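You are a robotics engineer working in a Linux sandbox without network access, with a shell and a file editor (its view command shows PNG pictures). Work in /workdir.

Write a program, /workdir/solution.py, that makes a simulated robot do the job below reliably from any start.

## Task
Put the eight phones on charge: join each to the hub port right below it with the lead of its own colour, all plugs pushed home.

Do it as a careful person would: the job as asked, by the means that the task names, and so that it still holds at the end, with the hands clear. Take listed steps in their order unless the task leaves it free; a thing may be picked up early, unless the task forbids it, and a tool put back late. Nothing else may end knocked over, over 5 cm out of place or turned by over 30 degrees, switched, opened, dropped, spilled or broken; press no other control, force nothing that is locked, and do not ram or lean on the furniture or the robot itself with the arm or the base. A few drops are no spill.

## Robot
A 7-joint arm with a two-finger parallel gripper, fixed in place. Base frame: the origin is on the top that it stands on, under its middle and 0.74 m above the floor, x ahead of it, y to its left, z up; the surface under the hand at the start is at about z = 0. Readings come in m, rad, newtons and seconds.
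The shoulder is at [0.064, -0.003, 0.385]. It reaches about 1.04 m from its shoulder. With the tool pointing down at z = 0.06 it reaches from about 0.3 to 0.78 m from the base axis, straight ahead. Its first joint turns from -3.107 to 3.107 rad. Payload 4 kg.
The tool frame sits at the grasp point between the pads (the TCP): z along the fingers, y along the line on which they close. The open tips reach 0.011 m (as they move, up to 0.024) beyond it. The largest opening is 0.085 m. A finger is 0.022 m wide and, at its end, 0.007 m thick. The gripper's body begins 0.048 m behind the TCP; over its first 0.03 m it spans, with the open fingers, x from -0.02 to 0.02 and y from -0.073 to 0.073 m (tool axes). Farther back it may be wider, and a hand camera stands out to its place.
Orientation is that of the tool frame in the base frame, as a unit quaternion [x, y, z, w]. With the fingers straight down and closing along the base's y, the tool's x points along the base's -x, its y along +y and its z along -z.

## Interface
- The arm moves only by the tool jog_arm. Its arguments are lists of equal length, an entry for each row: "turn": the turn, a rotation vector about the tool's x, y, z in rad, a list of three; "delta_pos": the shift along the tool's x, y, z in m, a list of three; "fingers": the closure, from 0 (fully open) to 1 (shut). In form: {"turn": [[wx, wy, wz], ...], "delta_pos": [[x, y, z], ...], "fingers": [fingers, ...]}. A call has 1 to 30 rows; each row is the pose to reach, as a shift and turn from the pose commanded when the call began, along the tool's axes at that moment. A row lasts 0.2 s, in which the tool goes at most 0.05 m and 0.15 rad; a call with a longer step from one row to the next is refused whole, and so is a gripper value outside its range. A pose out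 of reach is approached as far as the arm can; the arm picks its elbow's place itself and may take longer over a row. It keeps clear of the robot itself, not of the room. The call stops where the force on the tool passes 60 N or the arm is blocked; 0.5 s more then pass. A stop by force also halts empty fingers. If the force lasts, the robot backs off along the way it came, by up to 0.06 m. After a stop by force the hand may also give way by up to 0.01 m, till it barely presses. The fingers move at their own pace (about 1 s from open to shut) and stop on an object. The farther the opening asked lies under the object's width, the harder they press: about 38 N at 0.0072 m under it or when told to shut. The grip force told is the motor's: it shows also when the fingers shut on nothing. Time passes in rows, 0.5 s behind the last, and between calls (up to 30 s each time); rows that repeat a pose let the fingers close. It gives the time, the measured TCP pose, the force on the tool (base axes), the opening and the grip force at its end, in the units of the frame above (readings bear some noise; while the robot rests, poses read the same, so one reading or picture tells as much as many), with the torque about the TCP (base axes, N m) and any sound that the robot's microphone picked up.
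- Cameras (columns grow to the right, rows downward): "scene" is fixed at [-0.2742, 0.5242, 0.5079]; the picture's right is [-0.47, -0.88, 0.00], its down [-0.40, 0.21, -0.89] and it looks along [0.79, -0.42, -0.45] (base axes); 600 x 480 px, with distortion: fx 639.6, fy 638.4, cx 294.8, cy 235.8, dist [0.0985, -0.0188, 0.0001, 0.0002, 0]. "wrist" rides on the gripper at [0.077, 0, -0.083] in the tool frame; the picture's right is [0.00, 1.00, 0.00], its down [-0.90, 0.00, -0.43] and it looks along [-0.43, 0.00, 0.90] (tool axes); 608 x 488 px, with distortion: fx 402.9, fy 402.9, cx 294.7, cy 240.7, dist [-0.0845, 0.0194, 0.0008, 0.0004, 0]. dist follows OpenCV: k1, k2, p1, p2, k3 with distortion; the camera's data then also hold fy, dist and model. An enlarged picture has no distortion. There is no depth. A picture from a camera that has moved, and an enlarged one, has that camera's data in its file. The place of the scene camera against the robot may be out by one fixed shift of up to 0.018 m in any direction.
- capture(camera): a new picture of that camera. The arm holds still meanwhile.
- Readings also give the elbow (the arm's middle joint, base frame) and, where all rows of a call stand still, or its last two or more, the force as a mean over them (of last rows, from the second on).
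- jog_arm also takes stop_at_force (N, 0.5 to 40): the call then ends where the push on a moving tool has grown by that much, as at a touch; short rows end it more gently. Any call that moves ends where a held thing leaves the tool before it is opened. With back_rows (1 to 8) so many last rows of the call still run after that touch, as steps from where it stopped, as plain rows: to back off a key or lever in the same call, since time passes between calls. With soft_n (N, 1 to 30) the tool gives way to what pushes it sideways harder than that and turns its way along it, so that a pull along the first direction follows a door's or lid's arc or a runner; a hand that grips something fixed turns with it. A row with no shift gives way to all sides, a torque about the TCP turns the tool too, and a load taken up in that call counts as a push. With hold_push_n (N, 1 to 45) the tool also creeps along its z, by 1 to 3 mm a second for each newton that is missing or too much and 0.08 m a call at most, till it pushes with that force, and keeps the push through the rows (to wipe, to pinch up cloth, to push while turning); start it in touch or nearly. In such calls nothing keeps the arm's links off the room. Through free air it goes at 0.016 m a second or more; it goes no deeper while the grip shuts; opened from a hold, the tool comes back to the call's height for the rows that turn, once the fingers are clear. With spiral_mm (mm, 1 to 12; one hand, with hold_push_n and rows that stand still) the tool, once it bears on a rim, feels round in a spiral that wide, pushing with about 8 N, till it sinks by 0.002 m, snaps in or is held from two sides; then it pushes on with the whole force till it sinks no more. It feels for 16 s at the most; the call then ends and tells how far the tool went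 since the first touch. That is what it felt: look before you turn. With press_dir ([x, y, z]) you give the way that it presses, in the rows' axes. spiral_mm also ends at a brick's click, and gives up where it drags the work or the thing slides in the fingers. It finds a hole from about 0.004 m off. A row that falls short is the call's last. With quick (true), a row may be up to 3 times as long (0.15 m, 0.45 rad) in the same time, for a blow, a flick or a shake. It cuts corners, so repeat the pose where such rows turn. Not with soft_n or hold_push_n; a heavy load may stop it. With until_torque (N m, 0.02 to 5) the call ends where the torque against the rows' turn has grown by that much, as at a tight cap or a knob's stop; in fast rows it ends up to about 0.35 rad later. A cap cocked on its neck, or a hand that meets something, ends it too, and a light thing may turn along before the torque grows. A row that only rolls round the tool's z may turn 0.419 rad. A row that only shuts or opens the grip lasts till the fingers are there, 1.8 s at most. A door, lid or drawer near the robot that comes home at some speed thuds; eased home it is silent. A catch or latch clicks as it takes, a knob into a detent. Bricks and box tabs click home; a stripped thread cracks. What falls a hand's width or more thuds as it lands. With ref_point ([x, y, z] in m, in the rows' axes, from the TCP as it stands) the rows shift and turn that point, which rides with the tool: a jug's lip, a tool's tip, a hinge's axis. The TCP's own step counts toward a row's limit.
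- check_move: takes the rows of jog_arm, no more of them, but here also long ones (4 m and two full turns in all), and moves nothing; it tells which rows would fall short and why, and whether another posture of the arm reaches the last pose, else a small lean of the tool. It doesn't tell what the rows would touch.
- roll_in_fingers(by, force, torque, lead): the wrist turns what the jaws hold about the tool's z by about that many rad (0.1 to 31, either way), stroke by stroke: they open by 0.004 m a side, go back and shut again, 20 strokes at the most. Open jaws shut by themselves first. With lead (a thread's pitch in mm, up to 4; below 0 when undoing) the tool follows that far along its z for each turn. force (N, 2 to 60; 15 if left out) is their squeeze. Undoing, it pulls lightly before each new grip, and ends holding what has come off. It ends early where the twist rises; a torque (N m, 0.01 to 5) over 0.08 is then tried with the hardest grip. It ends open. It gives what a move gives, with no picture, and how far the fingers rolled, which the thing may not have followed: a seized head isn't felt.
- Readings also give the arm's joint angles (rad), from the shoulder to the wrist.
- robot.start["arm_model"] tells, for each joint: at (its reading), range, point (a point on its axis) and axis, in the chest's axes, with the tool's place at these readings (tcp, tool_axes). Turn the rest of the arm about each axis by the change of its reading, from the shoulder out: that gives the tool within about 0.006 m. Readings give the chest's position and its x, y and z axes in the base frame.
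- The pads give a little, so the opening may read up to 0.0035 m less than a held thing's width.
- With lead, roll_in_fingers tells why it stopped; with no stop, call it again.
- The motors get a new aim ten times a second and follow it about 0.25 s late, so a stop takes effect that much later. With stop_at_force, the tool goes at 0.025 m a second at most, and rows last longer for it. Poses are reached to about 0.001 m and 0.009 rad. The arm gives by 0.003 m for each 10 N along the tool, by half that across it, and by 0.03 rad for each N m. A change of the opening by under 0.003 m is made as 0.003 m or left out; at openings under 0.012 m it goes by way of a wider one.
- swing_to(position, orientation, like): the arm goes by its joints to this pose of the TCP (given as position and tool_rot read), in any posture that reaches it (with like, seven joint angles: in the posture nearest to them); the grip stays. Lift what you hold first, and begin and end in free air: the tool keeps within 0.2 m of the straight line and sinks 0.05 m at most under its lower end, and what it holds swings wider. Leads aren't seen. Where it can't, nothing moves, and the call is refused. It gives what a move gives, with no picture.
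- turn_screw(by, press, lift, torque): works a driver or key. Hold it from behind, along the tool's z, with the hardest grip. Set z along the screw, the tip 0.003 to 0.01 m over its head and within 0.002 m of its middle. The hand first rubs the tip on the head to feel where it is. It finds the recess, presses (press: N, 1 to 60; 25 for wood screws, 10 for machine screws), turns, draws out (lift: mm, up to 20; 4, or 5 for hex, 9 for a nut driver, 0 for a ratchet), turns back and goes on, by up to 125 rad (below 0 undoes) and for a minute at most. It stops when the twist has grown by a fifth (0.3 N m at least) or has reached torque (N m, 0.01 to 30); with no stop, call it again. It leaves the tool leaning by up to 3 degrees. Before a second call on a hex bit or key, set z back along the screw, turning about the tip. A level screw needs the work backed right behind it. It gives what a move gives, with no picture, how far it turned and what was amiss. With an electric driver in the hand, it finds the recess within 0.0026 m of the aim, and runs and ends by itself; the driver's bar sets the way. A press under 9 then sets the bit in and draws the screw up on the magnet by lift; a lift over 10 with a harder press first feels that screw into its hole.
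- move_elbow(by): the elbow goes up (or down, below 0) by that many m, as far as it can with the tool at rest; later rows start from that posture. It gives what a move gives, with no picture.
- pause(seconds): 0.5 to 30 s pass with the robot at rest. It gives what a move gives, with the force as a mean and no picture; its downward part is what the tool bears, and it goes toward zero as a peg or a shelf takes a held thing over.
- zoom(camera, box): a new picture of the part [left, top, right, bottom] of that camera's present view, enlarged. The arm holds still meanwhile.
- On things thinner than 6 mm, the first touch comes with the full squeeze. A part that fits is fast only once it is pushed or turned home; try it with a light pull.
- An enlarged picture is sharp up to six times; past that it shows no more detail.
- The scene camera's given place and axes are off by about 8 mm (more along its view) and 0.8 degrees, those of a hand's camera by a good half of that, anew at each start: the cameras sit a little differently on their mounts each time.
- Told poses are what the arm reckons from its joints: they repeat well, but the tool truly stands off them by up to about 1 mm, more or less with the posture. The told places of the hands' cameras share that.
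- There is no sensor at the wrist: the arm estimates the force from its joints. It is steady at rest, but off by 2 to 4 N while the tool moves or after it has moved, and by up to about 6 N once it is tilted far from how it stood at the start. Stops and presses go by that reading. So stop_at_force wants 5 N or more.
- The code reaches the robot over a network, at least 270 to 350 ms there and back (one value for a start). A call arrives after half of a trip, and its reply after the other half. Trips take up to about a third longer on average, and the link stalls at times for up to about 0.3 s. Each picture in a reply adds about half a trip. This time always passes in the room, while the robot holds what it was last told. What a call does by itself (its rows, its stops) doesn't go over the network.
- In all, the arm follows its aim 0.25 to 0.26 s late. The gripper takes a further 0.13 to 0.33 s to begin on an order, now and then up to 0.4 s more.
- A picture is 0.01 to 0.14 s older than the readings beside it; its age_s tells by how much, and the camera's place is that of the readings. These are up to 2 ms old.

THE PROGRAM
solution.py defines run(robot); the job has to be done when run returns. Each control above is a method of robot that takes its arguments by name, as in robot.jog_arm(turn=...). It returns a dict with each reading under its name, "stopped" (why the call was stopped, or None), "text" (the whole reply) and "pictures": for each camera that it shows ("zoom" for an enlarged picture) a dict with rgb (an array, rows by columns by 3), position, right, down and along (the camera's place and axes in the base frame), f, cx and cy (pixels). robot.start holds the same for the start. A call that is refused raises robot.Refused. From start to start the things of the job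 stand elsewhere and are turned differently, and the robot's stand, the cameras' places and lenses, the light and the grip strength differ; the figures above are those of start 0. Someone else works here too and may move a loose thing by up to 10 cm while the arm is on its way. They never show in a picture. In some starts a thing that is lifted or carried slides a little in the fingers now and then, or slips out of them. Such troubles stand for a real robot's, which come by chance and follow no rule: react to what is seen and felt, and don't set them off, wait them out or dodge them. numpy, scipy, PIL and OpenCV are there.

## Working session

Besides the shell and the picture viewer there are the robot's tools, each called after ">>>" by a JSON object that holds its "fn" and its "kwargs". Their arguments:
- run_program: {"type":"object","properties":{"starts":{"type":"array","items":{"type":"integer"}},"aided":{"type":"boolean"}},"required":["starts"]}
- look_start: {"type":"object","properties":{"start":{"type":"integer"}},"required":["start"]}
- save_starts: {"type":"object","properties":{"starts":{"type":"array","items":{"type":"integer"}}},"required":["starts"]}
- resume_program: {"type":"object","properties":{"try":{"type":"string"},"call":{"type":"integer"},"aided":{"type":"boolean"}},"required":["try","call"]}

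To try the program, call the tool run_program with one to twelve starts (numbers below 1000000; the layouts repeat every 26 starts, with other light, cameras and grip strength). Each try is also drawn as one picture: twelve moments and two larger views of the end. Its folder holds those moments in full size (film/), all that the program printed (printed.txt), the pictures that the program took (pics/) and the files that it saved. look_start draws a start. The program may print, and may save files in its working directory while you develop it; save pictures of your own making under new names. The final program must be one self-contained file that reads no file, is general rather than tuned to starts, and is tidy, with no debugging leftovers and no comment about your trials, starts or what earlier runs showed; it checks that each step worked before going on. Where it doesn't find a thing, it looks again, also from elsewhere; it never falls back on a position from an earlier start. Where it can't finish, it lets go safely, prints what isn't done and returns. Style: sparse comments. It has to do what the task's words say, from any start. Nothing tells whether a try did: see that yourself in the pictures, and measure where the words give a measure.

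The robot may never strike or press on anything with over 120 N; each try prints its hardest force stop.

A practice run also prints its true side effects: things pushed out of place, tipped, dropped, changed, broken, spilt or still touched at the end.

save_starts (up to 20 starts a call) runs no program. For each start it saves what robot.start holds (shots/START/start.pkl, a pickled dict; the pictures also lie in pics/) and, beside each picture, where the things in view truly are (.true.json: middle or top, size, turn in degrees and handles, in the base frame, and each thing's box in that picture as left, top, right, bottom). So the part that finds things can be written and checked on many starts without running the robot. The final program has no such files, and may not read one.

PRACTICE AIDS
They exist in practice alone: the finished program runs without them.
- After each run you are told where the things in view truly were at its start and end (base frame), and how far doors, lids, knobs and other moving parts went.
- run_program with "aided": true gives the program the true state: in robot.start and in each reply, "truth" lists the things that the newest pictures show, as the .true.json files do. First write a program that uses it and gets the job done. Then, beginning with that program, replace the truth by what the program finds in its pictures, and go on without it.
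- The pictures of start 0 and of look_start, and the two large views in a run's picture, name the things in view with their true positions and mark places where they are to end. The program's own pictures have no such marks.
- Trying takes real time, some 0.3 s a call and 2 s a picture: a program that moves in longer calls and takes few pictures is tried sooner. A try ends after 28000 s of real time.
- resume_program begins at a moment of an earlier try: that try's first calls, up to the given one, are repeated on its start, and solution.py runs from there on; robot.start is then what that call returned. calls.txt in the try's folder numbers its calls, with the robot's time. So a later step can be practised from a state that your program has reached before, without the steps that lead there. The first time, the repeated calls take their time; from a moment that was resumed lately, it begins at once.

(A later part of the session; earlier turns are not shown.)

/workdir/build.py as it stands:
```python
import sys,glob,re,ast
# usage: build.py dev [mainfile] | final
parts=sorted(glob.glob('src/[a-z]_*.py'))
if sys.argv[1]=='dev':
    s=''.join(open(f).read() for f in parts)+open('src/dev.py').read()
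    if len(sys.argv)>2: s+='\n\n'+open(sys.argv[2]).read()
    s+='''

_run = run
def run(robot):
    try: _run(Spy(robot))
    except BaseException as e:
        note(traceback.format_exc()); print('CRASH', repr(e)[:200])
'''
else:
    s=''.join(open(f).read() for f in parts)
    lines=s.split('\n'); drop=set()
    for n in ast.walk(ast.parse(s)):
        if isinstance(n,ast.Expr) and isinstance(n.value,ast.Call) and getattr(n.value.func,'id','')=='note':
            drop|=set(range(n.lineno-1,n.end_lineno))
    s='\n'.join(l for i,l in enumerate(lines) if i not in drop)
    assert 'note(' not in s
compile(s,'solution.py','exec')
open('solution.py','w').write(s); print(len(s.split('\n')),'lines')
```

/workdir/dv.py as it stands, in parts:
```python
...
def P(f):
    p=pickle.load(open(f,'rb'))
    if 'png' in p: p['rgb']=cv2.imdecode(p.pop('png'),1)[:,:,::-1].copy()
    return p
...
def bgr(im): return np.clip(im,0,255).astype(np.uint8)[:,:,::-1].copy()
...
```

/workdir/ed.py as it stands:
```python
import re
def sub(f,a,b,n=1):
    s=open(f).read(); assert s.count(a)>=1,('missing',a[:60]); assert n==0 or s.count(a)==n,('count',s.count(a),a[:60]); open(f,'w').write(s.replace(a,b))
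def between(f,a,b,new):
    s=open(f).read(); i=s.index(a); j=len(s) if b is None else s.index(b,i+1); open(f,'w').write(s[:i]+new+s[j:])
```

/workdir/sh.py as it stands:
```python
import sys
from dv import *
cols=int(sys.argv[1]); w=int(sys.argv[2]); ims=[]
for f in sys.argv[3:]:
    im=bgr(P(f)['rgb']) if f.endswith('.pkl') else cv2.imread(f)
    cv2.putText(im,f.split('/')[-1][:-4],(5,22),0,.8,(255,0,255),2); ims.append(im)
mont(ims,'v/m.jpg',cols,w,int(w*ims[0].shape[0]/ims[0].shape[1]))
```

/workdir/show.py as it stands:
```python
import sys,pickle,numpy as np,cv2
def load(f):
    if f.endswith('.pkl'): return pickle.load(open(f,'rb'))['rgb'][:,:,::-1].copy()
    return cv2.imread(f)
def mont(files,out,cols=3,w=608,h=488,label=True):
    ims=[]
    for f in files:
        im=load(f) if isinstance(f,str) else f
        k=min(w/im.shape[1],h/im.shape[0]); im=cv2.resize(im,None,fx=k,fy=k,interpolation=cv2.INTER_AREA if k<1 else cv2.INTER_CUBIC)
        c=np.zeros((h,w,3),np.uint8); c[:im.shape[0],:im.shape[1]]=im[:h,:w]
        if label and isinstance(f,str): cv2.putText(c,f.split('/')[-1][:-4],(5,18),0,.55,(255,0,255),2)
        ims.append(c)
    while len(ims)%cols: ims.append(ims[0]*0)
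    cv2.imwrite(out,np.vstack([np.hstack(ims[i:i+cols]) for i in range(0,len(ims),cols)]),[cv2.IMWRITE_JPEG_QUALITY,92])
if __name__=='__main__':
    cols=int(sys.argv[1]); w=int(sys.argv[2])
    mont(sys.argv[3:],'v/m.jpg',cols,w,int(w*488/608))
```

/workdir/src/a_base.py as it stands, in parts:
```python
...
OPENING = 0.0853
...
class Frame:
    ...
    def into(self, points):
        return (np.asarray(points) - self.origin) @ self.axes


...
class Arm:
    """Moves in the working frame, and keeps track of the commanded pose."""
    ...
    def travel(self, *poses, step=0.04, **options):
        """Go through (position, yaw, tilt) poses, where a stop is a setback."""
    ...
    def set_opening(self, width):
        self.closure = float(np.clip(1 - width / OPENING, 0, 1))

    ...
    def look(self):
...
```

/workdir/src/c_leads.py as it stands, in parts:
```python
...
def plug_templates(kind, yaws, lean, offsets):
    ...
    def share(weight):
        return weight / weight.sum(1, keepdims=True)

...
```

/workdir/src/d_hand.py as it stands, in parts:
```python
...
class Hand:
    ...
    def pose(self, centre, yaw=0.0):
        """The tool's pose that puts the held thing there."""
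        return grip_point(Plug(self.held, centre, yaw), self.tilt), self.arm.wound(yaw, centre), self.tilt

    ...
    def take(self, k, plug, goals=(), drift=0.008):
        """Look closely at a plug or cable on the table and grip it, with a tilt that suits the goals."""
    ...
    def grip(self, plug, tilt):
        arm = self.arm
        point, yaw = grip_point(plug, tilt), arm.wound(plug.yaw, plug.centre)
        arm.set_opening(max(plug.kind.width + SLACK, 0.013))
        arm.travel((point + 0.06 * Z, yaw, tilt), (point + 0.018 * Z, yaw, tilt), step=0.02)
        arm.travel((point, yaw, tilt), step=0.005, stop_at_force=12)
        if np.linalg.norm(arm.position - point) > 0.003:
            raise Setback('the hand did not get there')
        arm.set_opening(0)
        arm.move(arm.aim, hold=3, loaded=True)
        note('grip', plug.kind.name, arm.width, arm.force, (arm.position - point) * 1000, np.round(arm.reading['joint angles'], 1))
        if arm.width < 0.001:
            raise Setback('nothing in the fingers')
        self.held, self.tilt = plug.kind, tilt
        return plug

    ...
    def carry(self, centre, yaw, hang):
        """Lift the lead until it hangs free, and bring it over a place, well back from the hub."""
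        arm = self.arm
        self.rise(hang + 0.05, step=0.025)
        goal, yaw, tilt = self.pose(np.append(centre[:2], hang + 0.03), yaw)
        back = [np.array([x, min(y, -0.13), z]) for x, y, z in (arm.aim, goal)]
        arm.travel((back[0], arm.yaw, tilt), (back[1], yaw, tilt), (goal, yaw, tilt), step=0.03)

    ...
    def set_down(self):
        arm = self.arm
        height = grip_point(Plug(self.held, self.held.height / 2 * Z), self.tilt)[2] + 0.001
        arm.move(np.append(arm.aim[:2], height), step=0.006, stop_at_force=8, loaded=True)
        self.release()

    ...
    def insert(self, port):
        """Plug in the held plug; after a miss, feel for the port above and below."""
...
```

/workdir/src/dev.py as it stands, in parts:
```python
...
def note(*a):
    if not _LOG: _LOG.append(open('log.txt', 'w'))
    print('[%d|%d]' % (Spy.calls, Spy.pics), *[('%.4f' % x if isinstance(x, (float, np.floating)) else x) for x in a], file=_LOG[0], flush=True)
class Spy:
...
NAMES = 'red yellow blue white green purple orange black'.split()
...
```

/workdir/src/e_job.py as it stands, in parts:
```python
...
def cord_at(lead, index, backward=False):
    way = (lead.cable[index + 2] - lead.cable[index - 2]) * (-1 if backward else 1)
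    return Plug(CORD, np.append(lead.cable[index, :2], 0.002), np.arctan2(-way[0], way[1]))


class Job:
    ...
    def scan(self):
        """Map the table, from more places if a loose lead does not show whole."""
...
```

```bash
cd /workdir; D=$(ls -d runs/* | tail -1); grep -v "  push" $D/log.txt | cut -c1-220
```

```text
[2|1] rack 0.5383 [0.1829 0.3507 0.    ] 0.0000
[4|2] rack 0.7331 [0.0672 0.0013 0.    ] 0.0000
[24|12] calib [ 0.0037 -0.0013 -0.0105 -0.0006  0.0006  0.0052  0.2475  0.3519 -0.     -0.0018 -0.     -0.0001  0.    ] [2, 5, 5, 7, 6, 5, 4, 2, 2, 3, 3, 5, 3, 5, 4, 2] [ 0.1173 -0.0146 -0.0103 -0.123  -0.0403  0.1077  0
[24|12] === port 0 41.6000
[35|17] scan {0: 2, 1: 2, 2: 2, 3: 2, 4: 2, 5: 2, 6: 2, 7: 2} map017
[35|17] park 2 wide 0.0000 [ 0.24  -0.28   0.004] 0.0000
[37|18] close wide [-0.0218 -0.1515  0.004 ] 0.1609 -0.1000 (array([0.0001, 0.0003, 0.    ]), 0.16, np.float64(0.86)) TRUE[-0.3  0.3  0. ] dyaw -0 tilt 90
[40|18] grip wide 0.0160 [-0.302   1.0995  1.4   ] [0.3933 0.2266 0.7434] [ 1.1  0.9  0.1  2.4  0.3 -0.1 -2.7]
[44|18]   ! jog_arm stopped in row 3: the force on the tool changed by as much as was asked; the commanded pose now lies on the row's line, as far along as the tool got []
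[58|23] scan {0: 2, 1: 2, 2: 2, 3: 2, 4: 2, 5: 2, 6: 2, 7: 2} map023
[58|23] park 3 wide 0.0000 [ 0.12  -0.28   0.004] 0.0000
[60|24] close wide [ 0.1122 -0.061   0.004 ] -0.0080 0.1500 (array([0.    , 0.0002, 0.    ]), -0.0, np.float64(0.83)) TRUE[-0.6  0.1  0. ] dyaw 0 tilt 90
[63|24] grip wide 0.0160 [-0.5995 -0.3011  1.3   ] [-0.0743  0.1004  0.0461] [ 0.6  0.9 -0.2  2.1  0.2  0.1 -2.4]
[81|29] scan {0: 2, 1: 2, 2: 2, 3: 2, 4: 2, 5: 2, 6: 2, 7: 2} map029
[83|30] close wide [ 0.0397 -0.066   0.004 ] -0.1089 0.1500 (array([ 0.0001, -0.0002,  0.    ]), -0.11, np.float64(0.83)) TRUE[-0.4  0.3  0. ] dyaw 0 tilt 90
[86|30] grip wide 0.0160 [-2.0018  0.9964  1.1   ] [ 0.2969 -0.0412 -0.1539] [ 0.7  0.9 -0.1  2.3  0.1 -0.1 -2.5]
[92|31] before TRUE[-0.1  0.7  0.2] dyaw 0 tilt 90
[96|31]   ! jog_arm None ['heard: snap']
[104|33] close small [ 0.0815 -0.0763  0.0035] -0.7934 0.1500 (array([-0.0003, -0.0008,  0.    ]), -0.79, np.float64(0.79)) TRUE[0.1 0.5 0.5] dyaw 1 tilt 90
[107|33] grip small 0.0120 [-1.5991 -0.5029 -0.7   ] [ 0.0861  0.4822 -0.4539] [ 0.7  0.9 -0.1  2.2 -0.6 -0.2 -2.6]
[111|34] before TRUE[-0.6  0.8  0.3] dyaw 0 tilt 89
[114|34]   ! jog_arm None ['heard: snap']
[121|35] === port 1 222.9000
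[133|40] scan {1: 2, 2: 2, 3: 2, 4: 2, 5: 2, 6: 2, 7: 2} map040
[133|40] park 6 wide 0.0000 [ 0.4   -0.28   0.004] 0.0000
[135|41] close wide [ 0.1775 -0.1042  0.004 ] -0.0300 0.1500 (array([0.    , 0.0002, 0.    ]), -0.03, np.float64(0.82)) no truth
[138|41] grip wide 0.0160 [-3.3993 -0.4061  2.1   ] [ 0.149  -0.1185  0.6461] [ 0.4  0.9 -0.2  2.   0.1  0.2 -2.2]
[156|46] scan {1: 2, 2: 2, 3: 2, 4: 2, 5: 2, 6: 2, 7: 2} map046
[158|47] close wide [ 0.2528 -0.0615  0.004 ] -0.0000 0.1500 (array([-0.0002,  0.    ,  0.    ]), -0.0, np.float64(0.83)) TRUE[-0.1  0.1  0. ] dyaw 0 tilt 90
[161|47] grip wide 0.0160 [-1.2982 -1.0023  3.1   ] [ 0.2283 -0.5805 -0.6539] [ 0.3  1.  -0.2  1.7  0.2  0.4 -2.2]
[167|48] before TRUE[0.2 1.6 0.7] dyaw 0 tilt 90
[171|48]   ! jog_arm None ['heard: snap']
[179|50] close small [ 0.1441 -0.0585  0.0035] -0.5916 0.1500 (array([-0.0003, -0.0004,  0.    ]), -0.58, np.float64(0.8)) TRUE[-0.1  1.4  0.5] dyaw -0 tilt 90
[182|50] grip small 0.0120 [ 0.4016 -0.8993  2.    ] [-0.4153  0.2162  0.1461] [ 0.7  0.9 -0.   2.  -0.2  0.  -2.7]
[186|51] before TRUE[-0.5  0.8  0.2] dyaw 0 tilt 90
[189|51]   ! jog_arm None ['heard: snap']
[196|52] === port 2 362.0000
[208|57] scan {2: 2, 3: 2, 4: 2, 5: 2, 6: 2, 7: 2} map057
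[208|57] park 2 cable 0.0000 [ 0.24  -0.28   0.004] 0.0000
[210|58] close cable [ 0.2358 -0.3109  0.002 ] -0.1805 0.1500 (array([-0.001 ,  0.0002,  0.    ]), np.float64(-0.18), 0.0) 
[213|58] grip cable 0.0015 [-1.502   1.0973  0.8   ] [ 0.5334  0.1553 -0.2539] [-0.2  0.9 -0.2  2.   0.1  0.2 -1.8]
[231|63] scan {2: 1, 3: 2, 4: 2, 5: 2, 6: 2, 7: 2} map063
[255|75] scan {2: 1, 3: 2, 4: 2, 5: 2, 6: 2, 7: 2} map075
[257|76] close wide [ 0.2415 -0.2753  0.004 ] -0.0220 0.1500 (array([-0.0027, -0.0023,  0.    ]), -0.05, np.float64(0.67)) TRUE[ 0.2 -2.8  8. ] dyaw 2 tilt 80
[259|76] SETBACK 2 the hand did not get there
[273|81] scan {2: 2, 3: 2, 4: 2, 5: 2, 6: 2, 7: 2} map081
[273|81] park 2 cable 0.0000 [ 0.24  -0.28   0.004] 0.0000
[275|82] close cable [ 0.233  -0.3108  0.002 ] 0.0015 0.1500 (array([-0.002, -0.   ,  0.   ]), np.float64(0.0), 0.0) 
[278|82] grip cable 0.0015 [-0.8998 -0.1016  1.5   ] [ 0.1971 -0.5871  0.3461] [-0.2  1.  -0.2  1.9  0.2  0.3 -1.7]
[296|87] scan {2: 2, 3: 2, 4: 2, 5: 2, 6: 2, 7: 2} map087
[296|87] park 2 cable 0.0000 [ 0.24  -0.28   0.004] 0.0000
[298|88] close cable [ 0.2371 -0.3127  0.002 ] -0.0068 0.1500 (array([-0.002,  0.   ,  0.   ]), np.float64(-0.11), 0.0) 
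[301|88] grip cable 0.0015 [-2.4991 -0.5045  1.5   ] [ 0.234  -0.081   0.4461] [-0.2  1.  -0.2  1.9  0.2  0.3 -1.8]
[319|93] scan {2: 1, 3: 2, 4: 2, 5: 2, 6: 2, 7: 2} map093
[343|105] scan {2: 1, 3: 2, 4: 2, 5: 2, 6: 2, 7: 2} map105
[345|106] close wide [ 0.2422 -0.273   0.004 ] 0.0140 0.1500 (array([-0.0042, -0.0065,  0.    ]), -0.04, np.float64(0.69)) TRUE[ 0.1 -3.   8. ] dyaw 1 tilt 81
[347|106]   ! jog_arm stopped in row 4: the force on the tool changed by as much as was asked; the commanded pose now lies on the row's line, as far along as the tool got []
[347|106] SETBACK 2 stopped in row 4: the force on the tool changed by as much as was asked; the commanded pose now lies on the row's line, as far along as the tool got
[361|111] scan {2: 1, 3: 2, 4: 2, 5: 2, 6: 2, 7: 2} map111
[385|123] scan {2: 1, 3: 2, 4: 2, 5: 2, 6: 2, 7: 2} map123
[387|124] close wide [ 0.2418 -0.2775  0.004 ] -0.0300 0.1500 (array([-0.003 , -0.0022,  0.    ]), -0.07, np.float64(0.68)) TRUE[ 0.3 -2.7  8. ] dyaw 1 tilt 81
[389|124] SETBACK 2 the hand did not get there
[403|129] scan {2: 1, 3: 2, 4: 2, 5: 2, 6: 2, 7: 2} map129
[427|141] scan {2: 1, 3: 2, 4: 2, 5: 2, 6: 2, 7: 2} map141
[427|141] park 2 cable 1.0000 [ 0.24  -0.28   0.004] 0.0000
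[429|142] close cable [ 0.2713 -0.3885  0.002 ] 1.5049 0.1500 (array([0.0001, 0.002 , 0.    ]), np.float64(1.5), 0.0) 
[432|142] grip cable 0.0008 [-1.3993 -0.4025  1.8   ] [-0.0156  0.2343  0.8461] [-0.4  1.1 -0.6  1.6  0.8  0.8 -0.6]
[432|142] SETBACK 2 nothing in the fingers
[446|147] scan {2: 2, 3: 2, 4: 2, 5: 2, 6: 2, 7: 2} map147
[448|148] close wide [ 0.2475 -0.2762  0.004 ] -0.0300 0.1500 (array([-0.0003,  0.0061,  0.    ]), -0.08, np.float64(0.72)) TRUE[ 0.1 -5.3  2. ] dyaw -1 tilt 81
[451|148] grip wide 0.0160 [-2.6007  0.3953  4.2   ] [-0.0995  0.1006  0.1461] [-0.1  1.  -0.2  1.9  0.1  0.3 -1.8]
[457|149] before TRUE[ 0.1 -6.   1.8] dyaw 0 tilt 81
[470|151] close small [ 0.2177 -0.0598  0.0035] -0.5916 0.1500 (array([-0.    , -0.0005,  0.    ]), -0.59, np.float64(0.8)) TRUE[-0.6  0.6  0.5] dyaw -0 tilt 90
[473|151] grip small 0.0120 [-2.3016  0.8959  0.9   ] [-0.5957  0.2027 -0.4539] [ 0.6  1.  -0.   1.8 -0.1  0.2 -2.6]
[477|152] before TRUE[-0.5  0.7  0.3] dyaw 0 tilt 90
[480|152]   ! jog_arm None ['heard: snap']
[487|153] === port 3 836.6000
[499|158] scan {3: 2, 4: 2, 5: 2, 6: 2, 7: 2} map158
[501|159] close wide [ 0.1193 -0.276   0.004 ] -0.2318 0.1500 (array([-0.001 , -0.0063,  0.    ]), -0.22, np.float64(0.77)) TRUE[-0.5 -0.5  2. ] dyaw -1 tilt 82
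[504|159] grip wide 0.0160 [-0.4023  1.2993  0.2   ] [-0.1569  0.1481 -0.0539] [-0.1  0.9 -0.2  2.3  0.1 -0.2 -1.9]
[510|160] before TRUE[0.2 0.3 1.9] dyaw 0 tilt 82
[520|161] before TRUE[-0.4 -0.4  1.6] dyaw 0 tilt 82
[530|162] before TRUE[-0.4  0.1  1.4] dyaw 0 tilt 82
[538|162] SETBACK 3 the plug did not go in
[552|167] scan {3: 2, 4: 2, 5: 2, 6: 2, 7: 2} map167
[554|168] close wide [ 0.1974 -0.0508  0.004 ] -0.0469 0.1500 (array([ 0.0005, -0.0038,  0.    ]), -0.0, np.float64(0.72)) TRUE[-0.4  0.1  3. ] dyaw -1 tilt 74
[557|168] grip wide 0.0160 [-1.3968 -1.8025  3.9   ] [ 0.1381 -0.6835  0.5461] [ 0.4  1.  -0.2  1.8  0.1  0.3 -2.2]
[563|169] before TRUE[-0.3  1.   2.2] dyaw 0 tilt 74
[570|170] before TRUE[-0.6  1.1  2.5] dyaw 0 tilt 74
[579|171] before TRUE[0.2 1.1 2.5] dyaw 0 tilt 74
[587|171] SETBACK 3 the plug did not go in
[601|176] scan {3: 2, 4: 2, 5: 2, 6: 2, 7: 2} map176
[603|177] close wide [ 0.1956 -0.0502  0.004 ] -0.1309 0.1500 (array([ 0.0007, -0.0023,  0.    ]), -0.08, np.float64(0.72)) TRUE[-0.7 -2.1  3. ] dyaw -0 tilt 73
[606|177] grip wide 0.0160 [-0.2005  0.2996  2.4   ] [-0.2844 -0.7801 -0.3539] [ 0.4  1.  -0.2  1.8  0.2  0.3 -2.4]
[612|178] before TRUE[ 0.2 -1.6  3.4] dyaw 0 tilt 74
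[622|179] before TRUE[-0.9 -1.   3.5] dyaw 0 tilt 74
[633|180] before TRUE[-0.6 -1.9  3.3] dyaw 0 tilt 73
[643|180] SETBACK 3 the plug did not go in
[657|185] scan {3: 2, 4: 2, 5: 2, 6: 2, 7: 2} map185
[659|186] close wide [ 0.1983 -0.057   0.004 ] 0.0380 0.1500 (array([-0.0021,  0.0005,  0.    ]), -0.1, np.float64(0.74)) TRUE[ 0.2 -0.   4. ] dyaw 2 tilt 71
[662|186] grip wide 0.0160 [-3.2007  0.3943  2.3   ] [-0.2829 -0.1132  0.0461] [ 0.4  1.  -0.2  1.8  0.1  0.3 -2.3]
[668|187] before TRUE[-0.4 -0.8  4.2] dyaw 1 tilt 71
[677|188] before TRUE[-0.2 -0.3  4.2] dyaw 0 tilt 71
[687|189] before TRUE[-0.  -0.7  3.7] dyaw 0 tilt 71
[697|189] SETBACK 3 the plug did not go in
[711|194] scan {3: 2, 4: 2, 5: 2, 6: 2, 7: 2} map194
[713|195] close wide [ 0.1961 -0.056   0.004 ] -0.1529 0.1500 (array([0.0012, 0.0002, 0.    ]), -0.05, np.float64(0.72)) TRUE[-0.7  0.3  4. ] dyaw -1 tilt 70
[716|195] grip wide 0.0160 [-1.1987 -0.7022  1.9   ] [-0.0534  0.1761  0.0461] [ 0.4  1.  -0.2  1.8  0.2  0.3 -2.3]
[722|196] before TRUE[-0.7 -0.2  4.2] dyaw 0 tilt 70
[732|197] before TRUE[-0.   0.2  4. ] dyaw 0 tilt 69
[742|198] before TRUE[-0.6 -0.1  3.8] dyaw 0 tilt 69
[753|198] SETBACK 3 the plug did not go in
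[767|203] scan {3: 2, 4: 2, 5: 2, 6: 2, 7: 2} map203
[769|204] close wide [ 0.1987 -0.055   0.004 ] 0.0620 0.1500 (array([-0.0025, -0.0002,  0.    ]), -0.15, np.float64(0.74)) TRUE[ 0.3 -0.3  5. ] dyaw 3 tilt 68
[772|204] grip wide 0.0165 [-0.4016  0.8993  2.9   ] [-0.2455 -0.0291  0.3461] [ 0.5  1.  -0.2  1.8  0.1  0.2 -2.4]
[778|205] before TRUE[-0.5 -0.8  4.4] dyaw 1 tilt 69
[787|206] before TRUE[-0.2 -0.6  4.2] dyaw 1 tilt 68
[797|207] before TRUE[-0.7  0.   4.4] dyaw 1 tilt 68
[807|207] SETBACK 3 the plug did not go in
[821|212] scan {3: 2, 4: 2, 5: 2, 6: 2, 7: 2} map212
[823|213] close wide [ 0.1985 -0.054   0.004 ] 0.0300 0.1500 (array([-0.0022, -0.0012,  0.    ]), -0.08, np.float64(0.69)) TRUE[ 0.2 -0.4  5. ] dyaw 2 tilt 67
[826|213] grip wide 0.0165 [-0.998  -1.1018  2.3   ] [0.3015 0.5557 0.1461] [ 0.4  1.  -0.2  1.8  0.1  0.3 -2.3]
[832|214] before TRUE[-0.4 -1.2  4.8] dyaw 1 tilt 67
[842|215] before TRUE[-0.6 -1.2  4.8] dyaw 1 tilt 67
[852|216] before TRUE[-0.9 -1.4  4.4] dyaw 0 tilt 67
[863|216] SETBACK 3 the plug did not go in
[877|221] scan {3: 2, 4: 2, 5: 2, 6: 2, 7: 2} map221
[879|222] close wide [ 0.1934 -0.055   0.004 ] -0.2398 0.1500 (array([ 0.0025, -0.0011,  0.    ]), -0.05, np.float64(0.75)) TRUE[-1.3 -0.5  6. ] dyaw -1 tilt 66
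[882|222] grip wide 0.0160 [-2.1038  2.0962  2.2   ] [0.2423 0.3429 0.1461] [ 0.4  1.  -0.2  1.8  0.2  0.3 -2.3]
[888|223] before TRUE[-0.2 -0.7  5.1] dyaw 0 tilt 66
[898|224] before TRUE[ 0.3 -0.6  4.6] dyaw 0 tilt 65
[908|225] before TRUE[-0.7 -1.3  4.6] dyaw 0 tilt 65
[919|225] SETBACK 3 the plug did not go in
[933|230] scan {3: 2, 4: 2, 5: 2, 6: 2, 7: 2} map230
[935|231] close wide [ 0.1932 -0.0551  0.004 ] -0.2678 0.1500 (array([0.0028, 0.0025, 0.    ]), -0.09, np.float64(0.75)) TRUE[-1.1 -4.1  6. ] dyaw 1 tilt 66
[938|231] grip wide 0.0165 [-1.3986 -0.8025  2.7   ] [ 0.2581 -0.0364  0.1461] [ 0.5  1.  -0.2  1.8  0.1  0.3 -2.4]
[944|232] before TRUE[-0.4 -3.8  5.7] dyaw 1 tilt 66
[957|234] close small [ 0.285  -0.0727  0.0035] -0.8754 0.1500 (array([-0.0004, -0.0006,  0.    ]), -0.86, np.float64(0.8)) TRUE[-0.1  1.4  0.5] dyaw 1 tilt 90
[960|234] grip small 0.0120 [-2.0009  0.4964  2.3   ] [ 0.7287  0.3285 -0.4539] [ 0.6  1.   0.1  1.7 -0.3  0.3 -2.7]
[964|235] before TRUE[-0.4  0.3  1.1] dyaw 0 tilt 90
[967|235]   ! jog_arm None ['heard: snap']
[974|236] === port 4 1657.9000
[986|241] scan {4: 2, 5: 2, 6: 2, 7: 2} map241
[986|241] park 7 wide 0.0000 [ 0.24  -0.28   0.004] 0.0000
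[988|242] close wide [ 0.3268 -0.0549  0.004 ] 0.0789 0.1500 (array([-0.0001,  0.0003,  0.    ]), 0.08, np.float64(0.84)) no truth
[991|242] grip wide 0.0160 [-2.3    -0.0041  1.    ] [ 0.2793 -0.2802  0.6461] [ 0.3  1.1 -0.3  1.3  0.2  0.6 -2. ]
[1009|247] scan {4: 2, 5: 2, 6: 2, 7: 1} map247
[1033|259] scan {4: 2, 5: 2, 6: 2, 7: 2} map259
[1033|259] park 4 cable 0.0000 [ 0.14  -0.18   0.004] 0.0000
[1035|260] close cable [ 0.3772 -0.1536  0.002 ] -0.5031 0.1500 (array([0., 0., 0.]), np.float64(-0.5), 0.0) 
[1038|260] grip cable 0.0020 [-0.1989 -0.6004  2.2   ] [-0.0544 -0.0652 -0.1539] [ 0.2  1.1 -0.1  1.4  0.   0.5 -2.4]
[1056|265] scan {4: 2, 5: 2, 6: 2, 7: 2} map265
[1058|266] close wide [ 0.1386 -0.182   0.004 ] -0.0709 0.1500 (array([-0.0002,  0.0007,  0.    ]), -0.06, np.float64(0.78)) TRUE[0.3 0.7 0. ] dyaw -0 tilt 89
[1061|266] grip wide 0.0160 [-2.4011  0.5957  2.7   ] [-0.4684 -0.8106  0.3461] [ 0.2  0.9 -0.2  2.2  0.1 -0.  -2.1]
[1067|267] before TRUE[-0.4  0.5 -0.4] dyaw 0 tilt 89
[1071|267]   ! jog_arm None ['heard: snap']
[1079|269] close small [ 0.3556 -0.0799  0.0035] -0.8234 0.1500 (array([-0.0002, -0.0005,  0.    ]), -0.82, np.float64(0.78)) TRUE[-0.6  0.9  0.5] dyaw 0 tilt 90
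[1082|269] grip small 0.0120 [-2.2005  0.2961  0.6   ] [-0.4587  0.1396 -0.2539] [ 0.4  1.1  0.   1.4 -0.1  0.5 -2.7]
[1086|270] before TRUE[-0.7  1.5  1. ] dyaw 0 tilt 90
[1089|270]   ! jog_arm None ['heard: snap']
[1096|271] === port 5 1869.6000
[1108|276] scan {5: 2, 6: 2, 7: 1} map276
[1132|288] scan {5: 2, 6: 2, 7: 2} map288
[1134|289] close wide [ 0.4188 -0.0452  0.004 ] -0.1309 0.1500 (array([0.0003, 0.0005, 0.    ]), -0.13, np.float64(0.83)) no truth
[1137|289] grip wide 0.0160 [-2.6002  0.0953  1.    ] [-0.4707 -0.2398 -0.3539] [ 0.3  1.3 -0.2  1.   0.1  0.9 -2.2]
[1143|290] before TRUE[-66.6  13.1   0.1] dyaw 0 tilt 90
[1148|290]   ! jog_arm None ['heard: snap']
[1155|292] close small [ 0.4107 -0.0729  0.0035] -0.7394 0.1500 (array([-0.    , -0.0008,  0.    ]), -0.73, np.float64(0.78)) no truth
[1158|292] grip small 0.0120 [-1.2998 -0.1023  2.8   ] [0.0625 0.11   0.1461] [ 0.4  1.2 -0.1  1.2 -0.   0.7 -2.7]
[1162|293] before TRUE[-65.8  10.8   0.3] dyaw 0 tilt 90
[1165|293]   ! jog_arm None ['heard: snap']
[1172|294] === port 6 1995.1000
[1184|299] scan {6: 2, 7: 2} map299
[1186|300] close wide [ 0.3978 -0.2828  0.004 ] -0.1309 0.1500 (array([-0.0001,  0.0003,  0.    ]), -0.15, np.float64(0.77)) no truth
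[1189|300] grip wide 0.0160 [-2.4029  1.5957  1.8   ] [-0.606  -0.6123 -0.2539] [-0.1  1.1 -0.3  1.3  0.1  0.7 -1.8]
[1195|301] before TRUE[-133.    13.     0.3] dyaw 0 tilt 90
[1205|302] before TRUE[-132.2   13.4   -2.6] dyaw 0 tilt 90
[1216|303] before TRUE[-132.3   12.9    1.8] dyaw 0 tilt 90
[1224|303] SETBACK 6 the plug did not go in
[1238|308] scan {6: 2, 7: 1} map308
[1262|320] scan {6: 2, 7: 2} map320
[1264|321] close wide [ 0.3943 -0.0525  0.004 ] -0.1229 0.1500 (array([ 0.0004, -0.0029,  0.    ]), -0.07, np.float64(0.71)) no truth
[1267|321] grip wide 0.0160 [-4.9004  0.1912  5.2   ] [-0.8064  0.8285  1.8461] [ 0.3  1.2 -0.3  1.1  0.1  0.8 -2.1]
[1268|321]   ! jog_arm None ['heard: pop, pop']
[1273|322] before TRUE[-132.8   12.8   -0.3] dyaw 0 tilt 90
[1280|323] before TRUE[-132.5   12.9   -2.6] dyaw 0 tilt 90
[1287|324] before TRUE[-132.5   13.8    2.5] dyaw 0 tilt 90
[1293|324]   ! jog_arm stopped in row 4: the force on the tool changed by as much as was asked; the commanded pose now lies on the row's line, as far along as the tool got []
[1295|324] SETBACK 6 the plug did not go in
[1309|329] scan {6: 2, 7: 2} map329
[1311|330] close wide [ 0.3977 -0.051   0.004 ] 0.0440 0.1500 (array([-0.0013,  0.0014,  0.    ]), -0.09, np.float64(0.77)) no truth
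[1314|330] grip wide 0.0160 [-2.3018  0.9959  1.3   ] [-0.2458  0.7595 -0.2539] [ 0.3  1.2 -0.3  1.1  0.2  0.8 -2.1]
[1320|331] before TRUE[-132.7   13.4   -0. ] dyaw 0 tilt 90
[1330|332] before TRUE[-132.6   12.4   -2.9] dyaw 0 tilt 90
[1341|333] before TRUE[-132.9   12.9    2.1] dyaw 0 tilt 90
[1353|333] SETBACK 6 the plug did not go in
[1367|338] scan {6: 2, 7: 1} map338
[1391|350] scan {6: 2, 7: 2} map350
[1393|351] close wide [ 0.3957 -0.0573  0.004 ] 0.0440 0.1500 (array([-0.0015, -0.0001,  0.    ]), -0.1, np.float64(0.75)) no truth
[1396|351] grip wide 0.0160 [-1.0004  0.1982  1.8   ] [-0.3865 -0.136  -0.4539] [ 0.3  1.2 -0.3  1.1  0.2  0.8 -2.1]
[1402|352] before TRUE[-132.4   12.6    0.1] dyaw 0 tilt 90
[1412|353] before TRUE[-132.5   12.6   -2.1] dyaw 0 tilt 90
[1422|354] before TRUE[-132.3   12.9    2.2] dyaw 0 tilt 90
[1430|354] SETBACK 6 the plug did not go in
[1444|359] scan {6: 2, 7: 2} map359
[1446|360] close wide [ 0.397  -0.0548  0.004 ] 0.0520 0.1500 (array([-0.0025,  0.0009,  0.    ]), -0.13, np.float64(0.76)) no truth
[1449|360] grip wide 0.0160 [-2.3016  0.8959  2.7   ] [-0.6264 -0.5812  0.2461] [ 0.3  1.2 -0.2  1.1  0.1  0.8 -2.2]
[1455|361] before TRUE[-133.1   13.1   -0.6] dyaw 0 tilt 90
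[1465|362] before TRUE[-132.9   12.8   -1.8] dyaw 0 tilt 90
[1475|363] before TRUE[-132.5   13.4    2.4] dyaw 0 tilt 90
[1486|363] SETBACK 6 the plug did not go in
[1500|368] scan {6: 2, 7: 1} map368
[1524|380] scan {6: 2, 7: 2} map380
[1526|381] close wide [ 0.3938 -0.0548  0.004 ] -0.0989 0.1500 (array([ 0.0012, -0.0002,  0.    ]), -0.04, np.float64(0.76)) no truth
[1529|381] grip wide 0.0160 [-0.8987 -0.7016  1.3   ] [-0.0139  0.2587  0.5461] [ 0.3  1.2 -0.3  1.1  0.2  0.8 -2.1]
[1535|382] before TRUE[-132.4   12.6   -0.3] dyaw 0 tilt 90
[1545|383] before TRUE[-132.6   13.    -2.4] dyaw 0 tilt 90
[1555|384] before TRUE[-132.8   12.7    1.9] dyaw 0 tilt 90
[1566|384] SETBACK 6 the plug did not go in
[1580|389] scan {6: 2, 7: 1} map389
[1604|401] Traceback (most recent call last):
  File "solution.py", line 1201, in run
    try: _run(Spy(robot))
         ~~~~^^^^^^^^^^^^
  File "solution.py", line 1142, in run
    job.connect(k)
    ~~~~~~~~~~~^^^
  File "solution.py", line 1127, in connect
    self.start_lead(k)
    ~~~~~~~~~~~~~~~^^^
  File "solution.py", line 1078, in start_lead
    table, leads = self.scan()
                   ~~~~~~~~~^^
  File "solution.py", line 1021, in scan
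    for k, lead in table.leads().items():
                   ~~~~~~~~~~~^^
  File "solution.py", line 720, in leads
    for i, j in zip(*linear_sum_assignment(merit, maximize=True)):
                     ~~~~~~~~~~~~~~~~~~~~~^^^^^^^^^^^^^^^^^^^^^^
ValueError: matrix contains invalid numeric entries
```

```bash
cd /workdir; D=runs/022_start0; python3 sh.py 3 520 $D/map057.jpg $D/map081.jpg $D/map167.jpg $D/p159.pkl $D/p168.pkl $D/p160.pkl $D/film/$(ls $D/film | sed -n 4p) $D/film/$(ls $D/film | sed -n 6p) $D/film/$(ls $D/film | sed -n 11p); ls $D/film; python3 - <<'E'
import sys; sys.path.insert(0,'/workdir')
from dv import *
D='runs/022_start0/'
import os
fs=sorted(os.listdir(D+'film'))
mont([D+'map057.jpg',D+'map081.jpg',D+'map167.jpg',D+'p159.pkl' and bgr(P(D+'p159.pkl')['rgb']),bgr(P(D+'p168.pkl')['rgb']),bgr(P(D+'p160.pkl')['rgb']),D+'film/'+fs[3],D+'film/'+fs[5],D+'film/'+fs[10]],'v/m.jpg',3,560,420)
E
```

```text
00_0s.png
01_58s.png
02_144s.png
03_229s.png
04_368s.png
05_708s.png
06_872s.png
07_1193s.png
08_1478s.png
09_1819s.png
10_2482s.png
11_2682s.png
```

View /workdir/v/m.jpg

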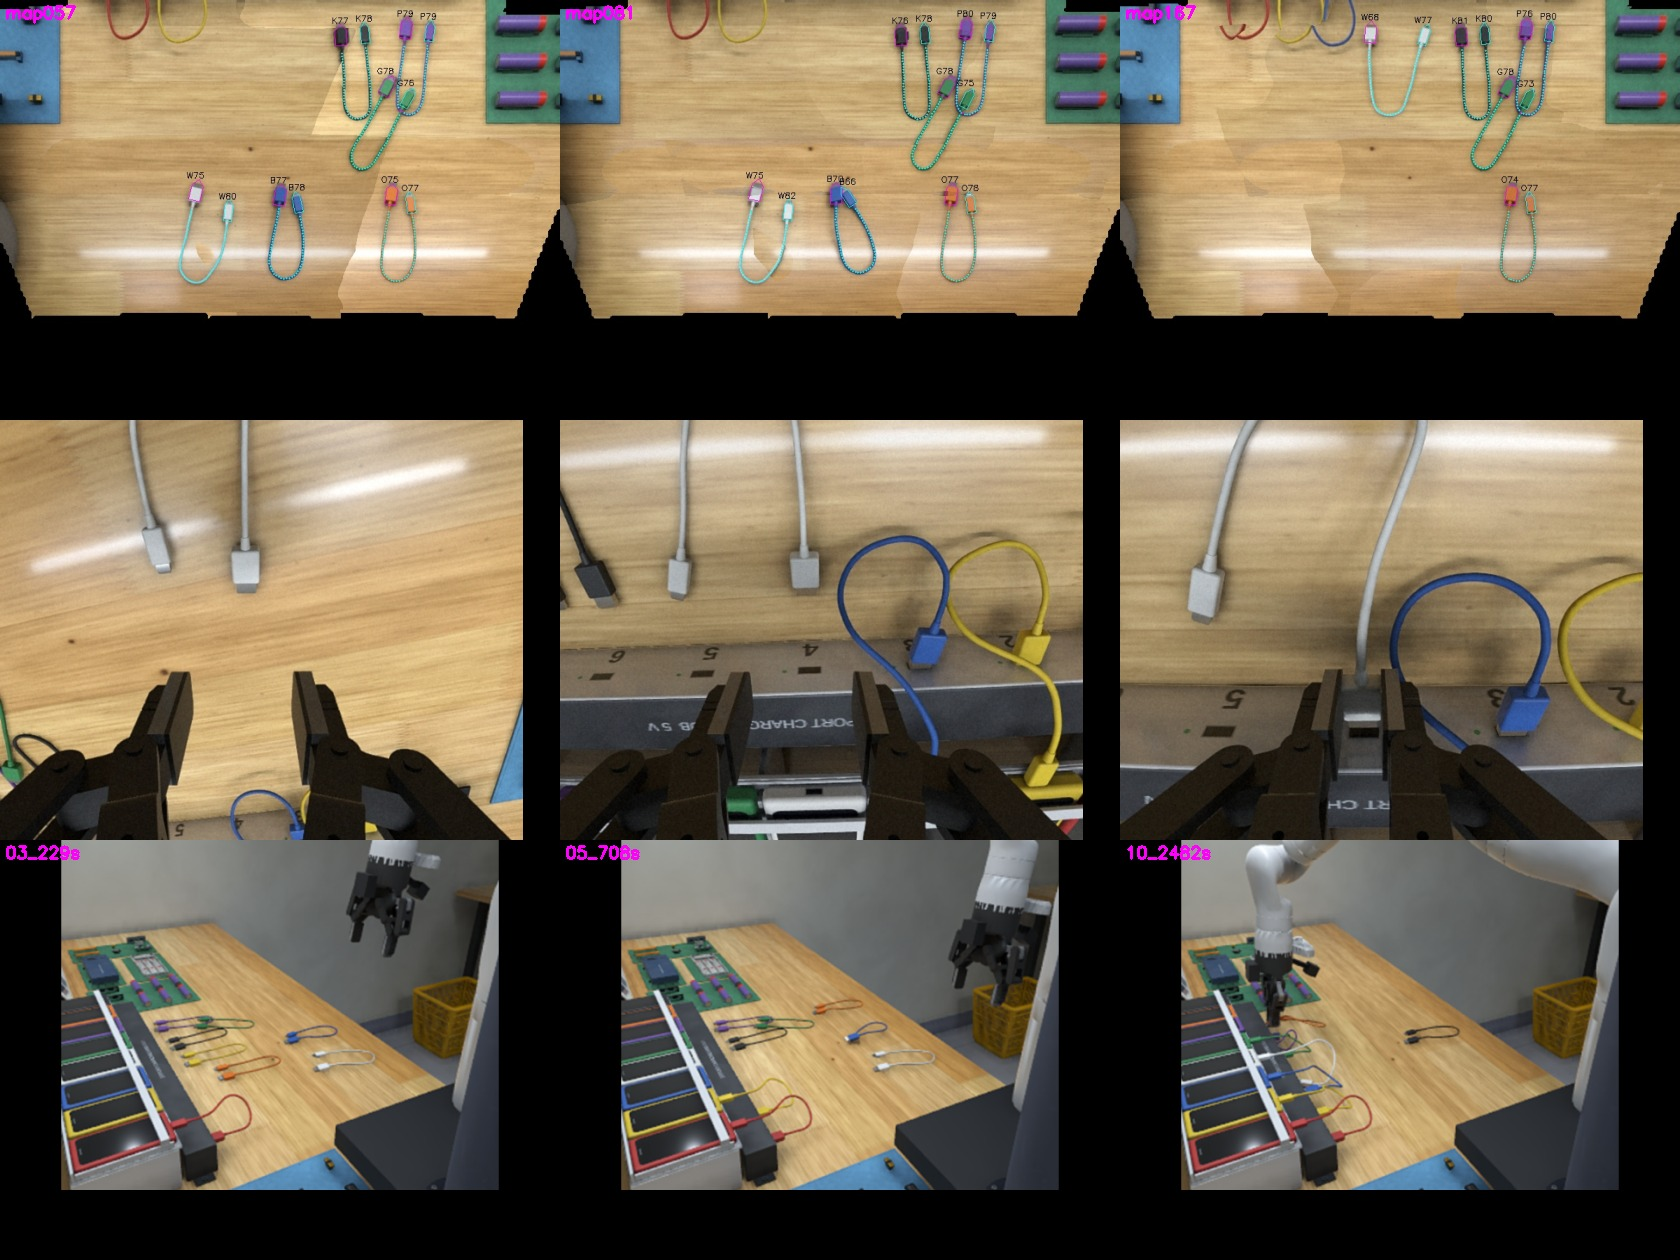

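```bash
cd /workdir
D=runs/022_start0; awk '/^\[(92|111|457|510|520|530|1195|1205|1216)\|/{n=7} n>0{print; n--}' $D/log.txt | grep -E "push|before" | cut -c1-80 | awk '{printf "%s", ($2=="before"? "\n" $0 " :: " : $4"N/"$5" ")}'
```

```text
[92|31] before TRUE[-0.1  0.7  0.2] dyaw 0 tilt 90 :: 8.5000N/6.7000 11.8000N/5.0000 16.0000N/3.9000 14.9000N/-0.2000 18.4000N/-0.3000 
[111|34] before TRUE[-0.6  0.8  0.3] dyaw 0 tilt 89 :: 4.5000N/5.5000 7.2000N/3.7000 7.0000N/-0.2000 13.1000N/-0.3000 18.7000N/-0.6000 
[457|149] before TRUE[ 0.1 -6.   1.8] dyaw 0 tilt 81 :: 3.4000N/2.8000 5.4000N/0.3000 9.0000N/-0.0000 13.8000N/-0.1000 20.0000N/-1.0000 23.9000N/-1.4000 
[510|160] before TRUE[0.2 0.3 1.9] dyaw 0 tilt 82 :: 7.2000N/6.2000 10.2000N/5.7000 15.4000N/4.8000 18.9000N/4.3000 23.2000N/3.9000 
[520|161] before TRUE[-0.4 -0.4  1.6] dyaw 0 tilt 82 :: 5.2000N/6.1000 10.6000N/5.8000 15.5000N/5.0000 18.3000N/4.5000 22.9000N/4.1000 
[530|162] before TRUE[-0.4  0.1  1.4] dyaw 0 tilt 82 :: 11.1000N/8.4000 16.2000N/8.2000 
[1195|301] before TRUE[-133.    13.     0.3] dyaw 0 tilt 90 :: 8.2000N/7.9000 11.2000N/7.1000 16.2000N/6.6000 21.1000N/6.1000 23.8000N/5.7000 
[1205|302] before TRUE[-132.2   13.4   -2.6] dyaw 0 tilt 90 :: 5.5000N/7.6000 9.6000N/7.4000 14.0000N/7.2000 18.2000N/7.1000 20.9000N/6.2000 24.7000N/5.9000 
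[1216|303] before TRUE[-132.3   12.9    1.8] dyaw 0 tilt 90 :: 12.7000N/9.7000 16.4000N/9.6000 
```

```bash
cd /workdir; cat > m4.py <<'E'
def tell(arm, k):
    o = []
    for t in Spy.truth:
        if NAMES[k] in t['name'] and 'plug' in t['name']:
            o.append('%s %s yaw %.0f tilt %s' % (t['name'][:5], np.round(arm.frame.into(t['centre']) * 1000), t['yaw'], t['tilt']))
    return o
def run(robot):
    arm = Arm(robot); job = Job(arm); hand = job.hand
    table, leads = job.scan()
    def apex(k):
        lead = leads[k]; return cord_at(lead, len(lead.cable) // 2, True)
    def show(k, at):
        arm.set_opening(OPENING); arm.travel((np.array([at[0], at[1] + 0.13, 0.16]), 0.0, 0.1)); arm.look(); note('RESULT', NAMES[k], tell(arm, k))
    for k, goal, z in ((2, (0.09, -0.40), 0.008), (3, (0.17, -0.36), 0.008), (6, (0.24, -0.36), 0.03), (4, (0.33, -0.40), 0.015)):
        p = hand.take(k, apex(k)); g = np.array([*goal, z])
        way = g - p.centre; yaw = np.arctan2(way[0], -way[1]) + np.pi / 2
        arm.travel(hand.pose(p.centre + z * Z, p.yaw), hand.pose(g, np.pi / 2), step=0.015); hand.set_down(); show(k, goal)
    for k, goal in ((5, (0.42, -0.36)), (7, (0.33, -0.2))):
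        p = hand.take(k, apex(k)); g = np.array([*goal, 0])
        hand.carry(g + 0.12 * Y, np.pi / 2, 0.14)
        arm.travel(*[hand.pose(g + q, np.pi / 2) for q in ([0, .12, 0.14], [0, 0.08, 0.115], [0, 0.02, 0.06], [0, 0, 0.02])], step=0.015); hand.set_down(); show(k, goal)
    job.scan()
E
python3 - <<'E'
from ed import *
sub('src/d_hand.py','if arm.width < 0.001:','if arm.width < 0.0004:')
sub('src/c_leads.py','return weight / weight.sum(1, keepdims=True)','return weight / (weight.sum(1, keepdims=True) + 1e-6)')
E
python3 build.py dev m4.py
```

```text
1228 lines
```

>>> {"fn": "run_program", "kwargs": {"starts": [0], "aided": true}}

```text
start 0: the program ran to its end; ended at 91 s after 52 calls; force stops 0; side effects: none; picture: runs/023_start0/film.png
truly, at the start (base frame, m): red charging lead middle [0.296, 0.216, 0.002]; wide red plug middle [0.287, 0.287, 0.004], turned -6.0 degrees; small red plug middle [0.321, 0.282, 0.004], turned -6.0 degrees; yellow charging lead middle [0.517, 0.221, 0.002]; wide yellow plug middle [0.5, 0.291, 0.004], turned 0.0 degrees; small yellow plug middle [0.534, 0.29, 0.004], turned 0.0 degrees; blue charging lead middle [0.253, 0.135, 0.002]; wide blue plug middle [0.225, 0.202, 0.004], turned 9.0 degrees; small blue plug middle [0.259, 0.206, 0.004], turned 9.0 degrees; white charging lead middle [0.376, 0.222, 0.002]; wide white plug middle [0.359, 0.292, 0.004], turned 0.0 degrees; small white plug middle [0.393, 0.291, 0.004], turned 0.0 degrees; green charging lead middle [0.621, 0.154, 0.003]; wide green plug middle [0.639, 0.225, 0.004], turned -28.0 degrees; small green plug middle [0.668, 0.207, 0.004], turned -28.0 degrees; purple charging lead middle [0.675, 0.236, 0.002]
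truly, at the end (base frame, m): red charging lead middle [0.297, 0.216, 0.002]; wide red plug middle [0.287, 0.287, 0.004], turned -6.0 degrees; small red plug middle [0.321, 0.282, 0.004], turned -6.0 degrees; yellow charging lead middle [0.517, 0.221, 0.002]; wide yellow plug middle [0.5, 0.291, 0.004], turned 0.0 degrees; small yellow plug middle [0.534, 0.29, 0.004], turned 0.0 degrees; blue charging lead middle [0.337, -0.005, 0.002]; wide blue plug middle [0.307, 0.068, 0.004], turned 11.0 degrees; small blue plug middle [0.368, 0.059, 0.004], turned -4.0 degrees; white charging lead middle [0.376, 0.222, 0.002]; wide white plug middle [0.359, 0.292, 0.004], turned 0.0 degrees; small white plug middle [0.393, 0.291, 0.004], turned 0.0 degrees; green charging lead middle [0.621, 0.154, 0.003]; wide green plug middle [0.639, 0.225, 0.004], turned -28.0 degrees; small green plug middle [0.668, 0.207, 0.004], turned -28.0 degrees; purple charging lead middle [0.675, 0.236, 0.002]
CRASH Setback('no longer there')
```

```bash
cd /workdir; D=$(ls -d runs/* | tail -1); grep -E "RESULT|grip|Error|Setback|scan|!" $D/log.txt | cut -c1-200; python3 sh.py 2 800 $D/map*.jpg
```

```text
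[35|17] scan {0: 2, 1: 2, 2: 2, 3: 2, 4: 2, 5: 2, 6: 2, 7: 2} map017
[40|18] grip cable 0.0013 [-1.0023  1.1981  0.9   ] [0.7661 0.0382 0.3836] [ 0.3  0.9 -0.1  2.4  1.1  0.1 -1.2]
[46|19] RESULT blue ['wide  [  60. -284.    4.] yaw 11 tilt 90', 'small [ 121. -293.    4.] yaw -4 tilt 90']
    raise Setback('no longer there')
<run_path>.Setback: no longer there
```

View /workdir/v/m.jpg

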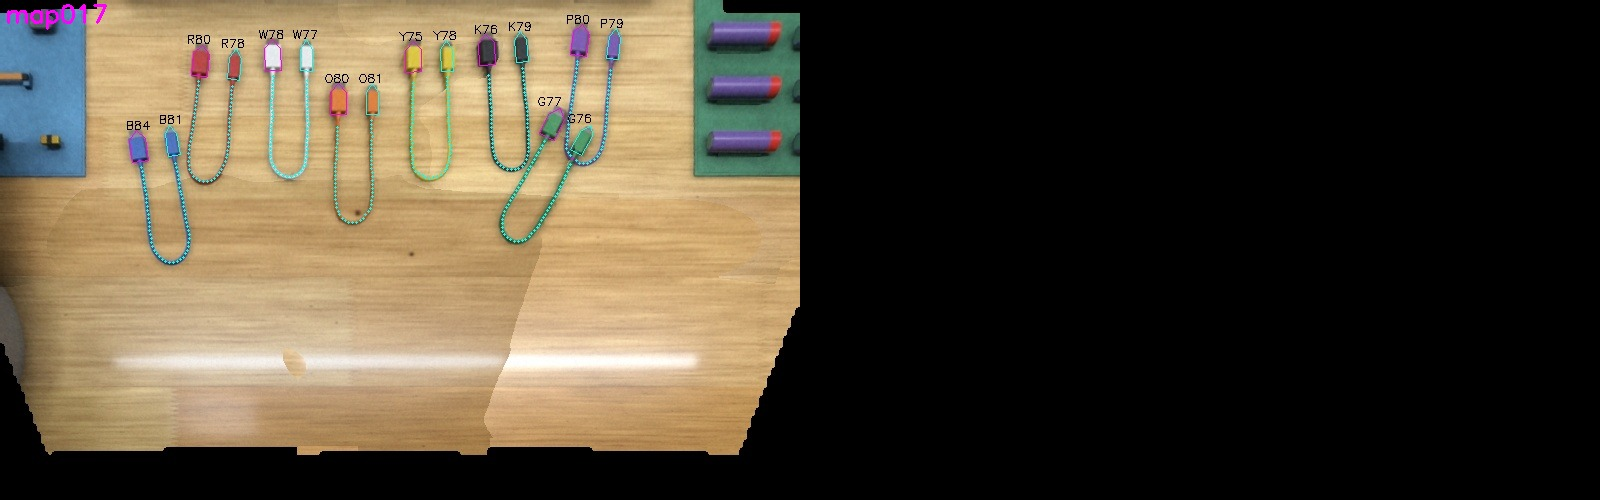

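```bash
cd /workdir; D=runs/023_start0; grep close $D/log.txt | cut -c1-200; python3 sh.py 3 500 $D/p018.pkl $D/p019.pkl $D/p020.pkl
```

```text
[37|18] close cable [ 0.0121 -0.2635  0.002 ] 1.6594 0.2000 (array([-0.0003,  0.003 ,  0.    ]), np.float64(1.86), 0.0) 
[48|20] close cable [ 0.1262 -0.1776  0.002 ] 1.4430 0.1500 (array([0.0014, 0.0109, 0.    ]), np.float64(1.44), 0.0) 
[50|21] close cable [ 0.1276 -0.1667  0.002 ] 1.4430 0.1500 (array([0.001 , 0.0079, 0.    ]), np.float64(1.54), 0.0) 
[52|22] close cable [ 0.1286 -0.1587  0.002 ] 1.5430 0.1500 None 
```

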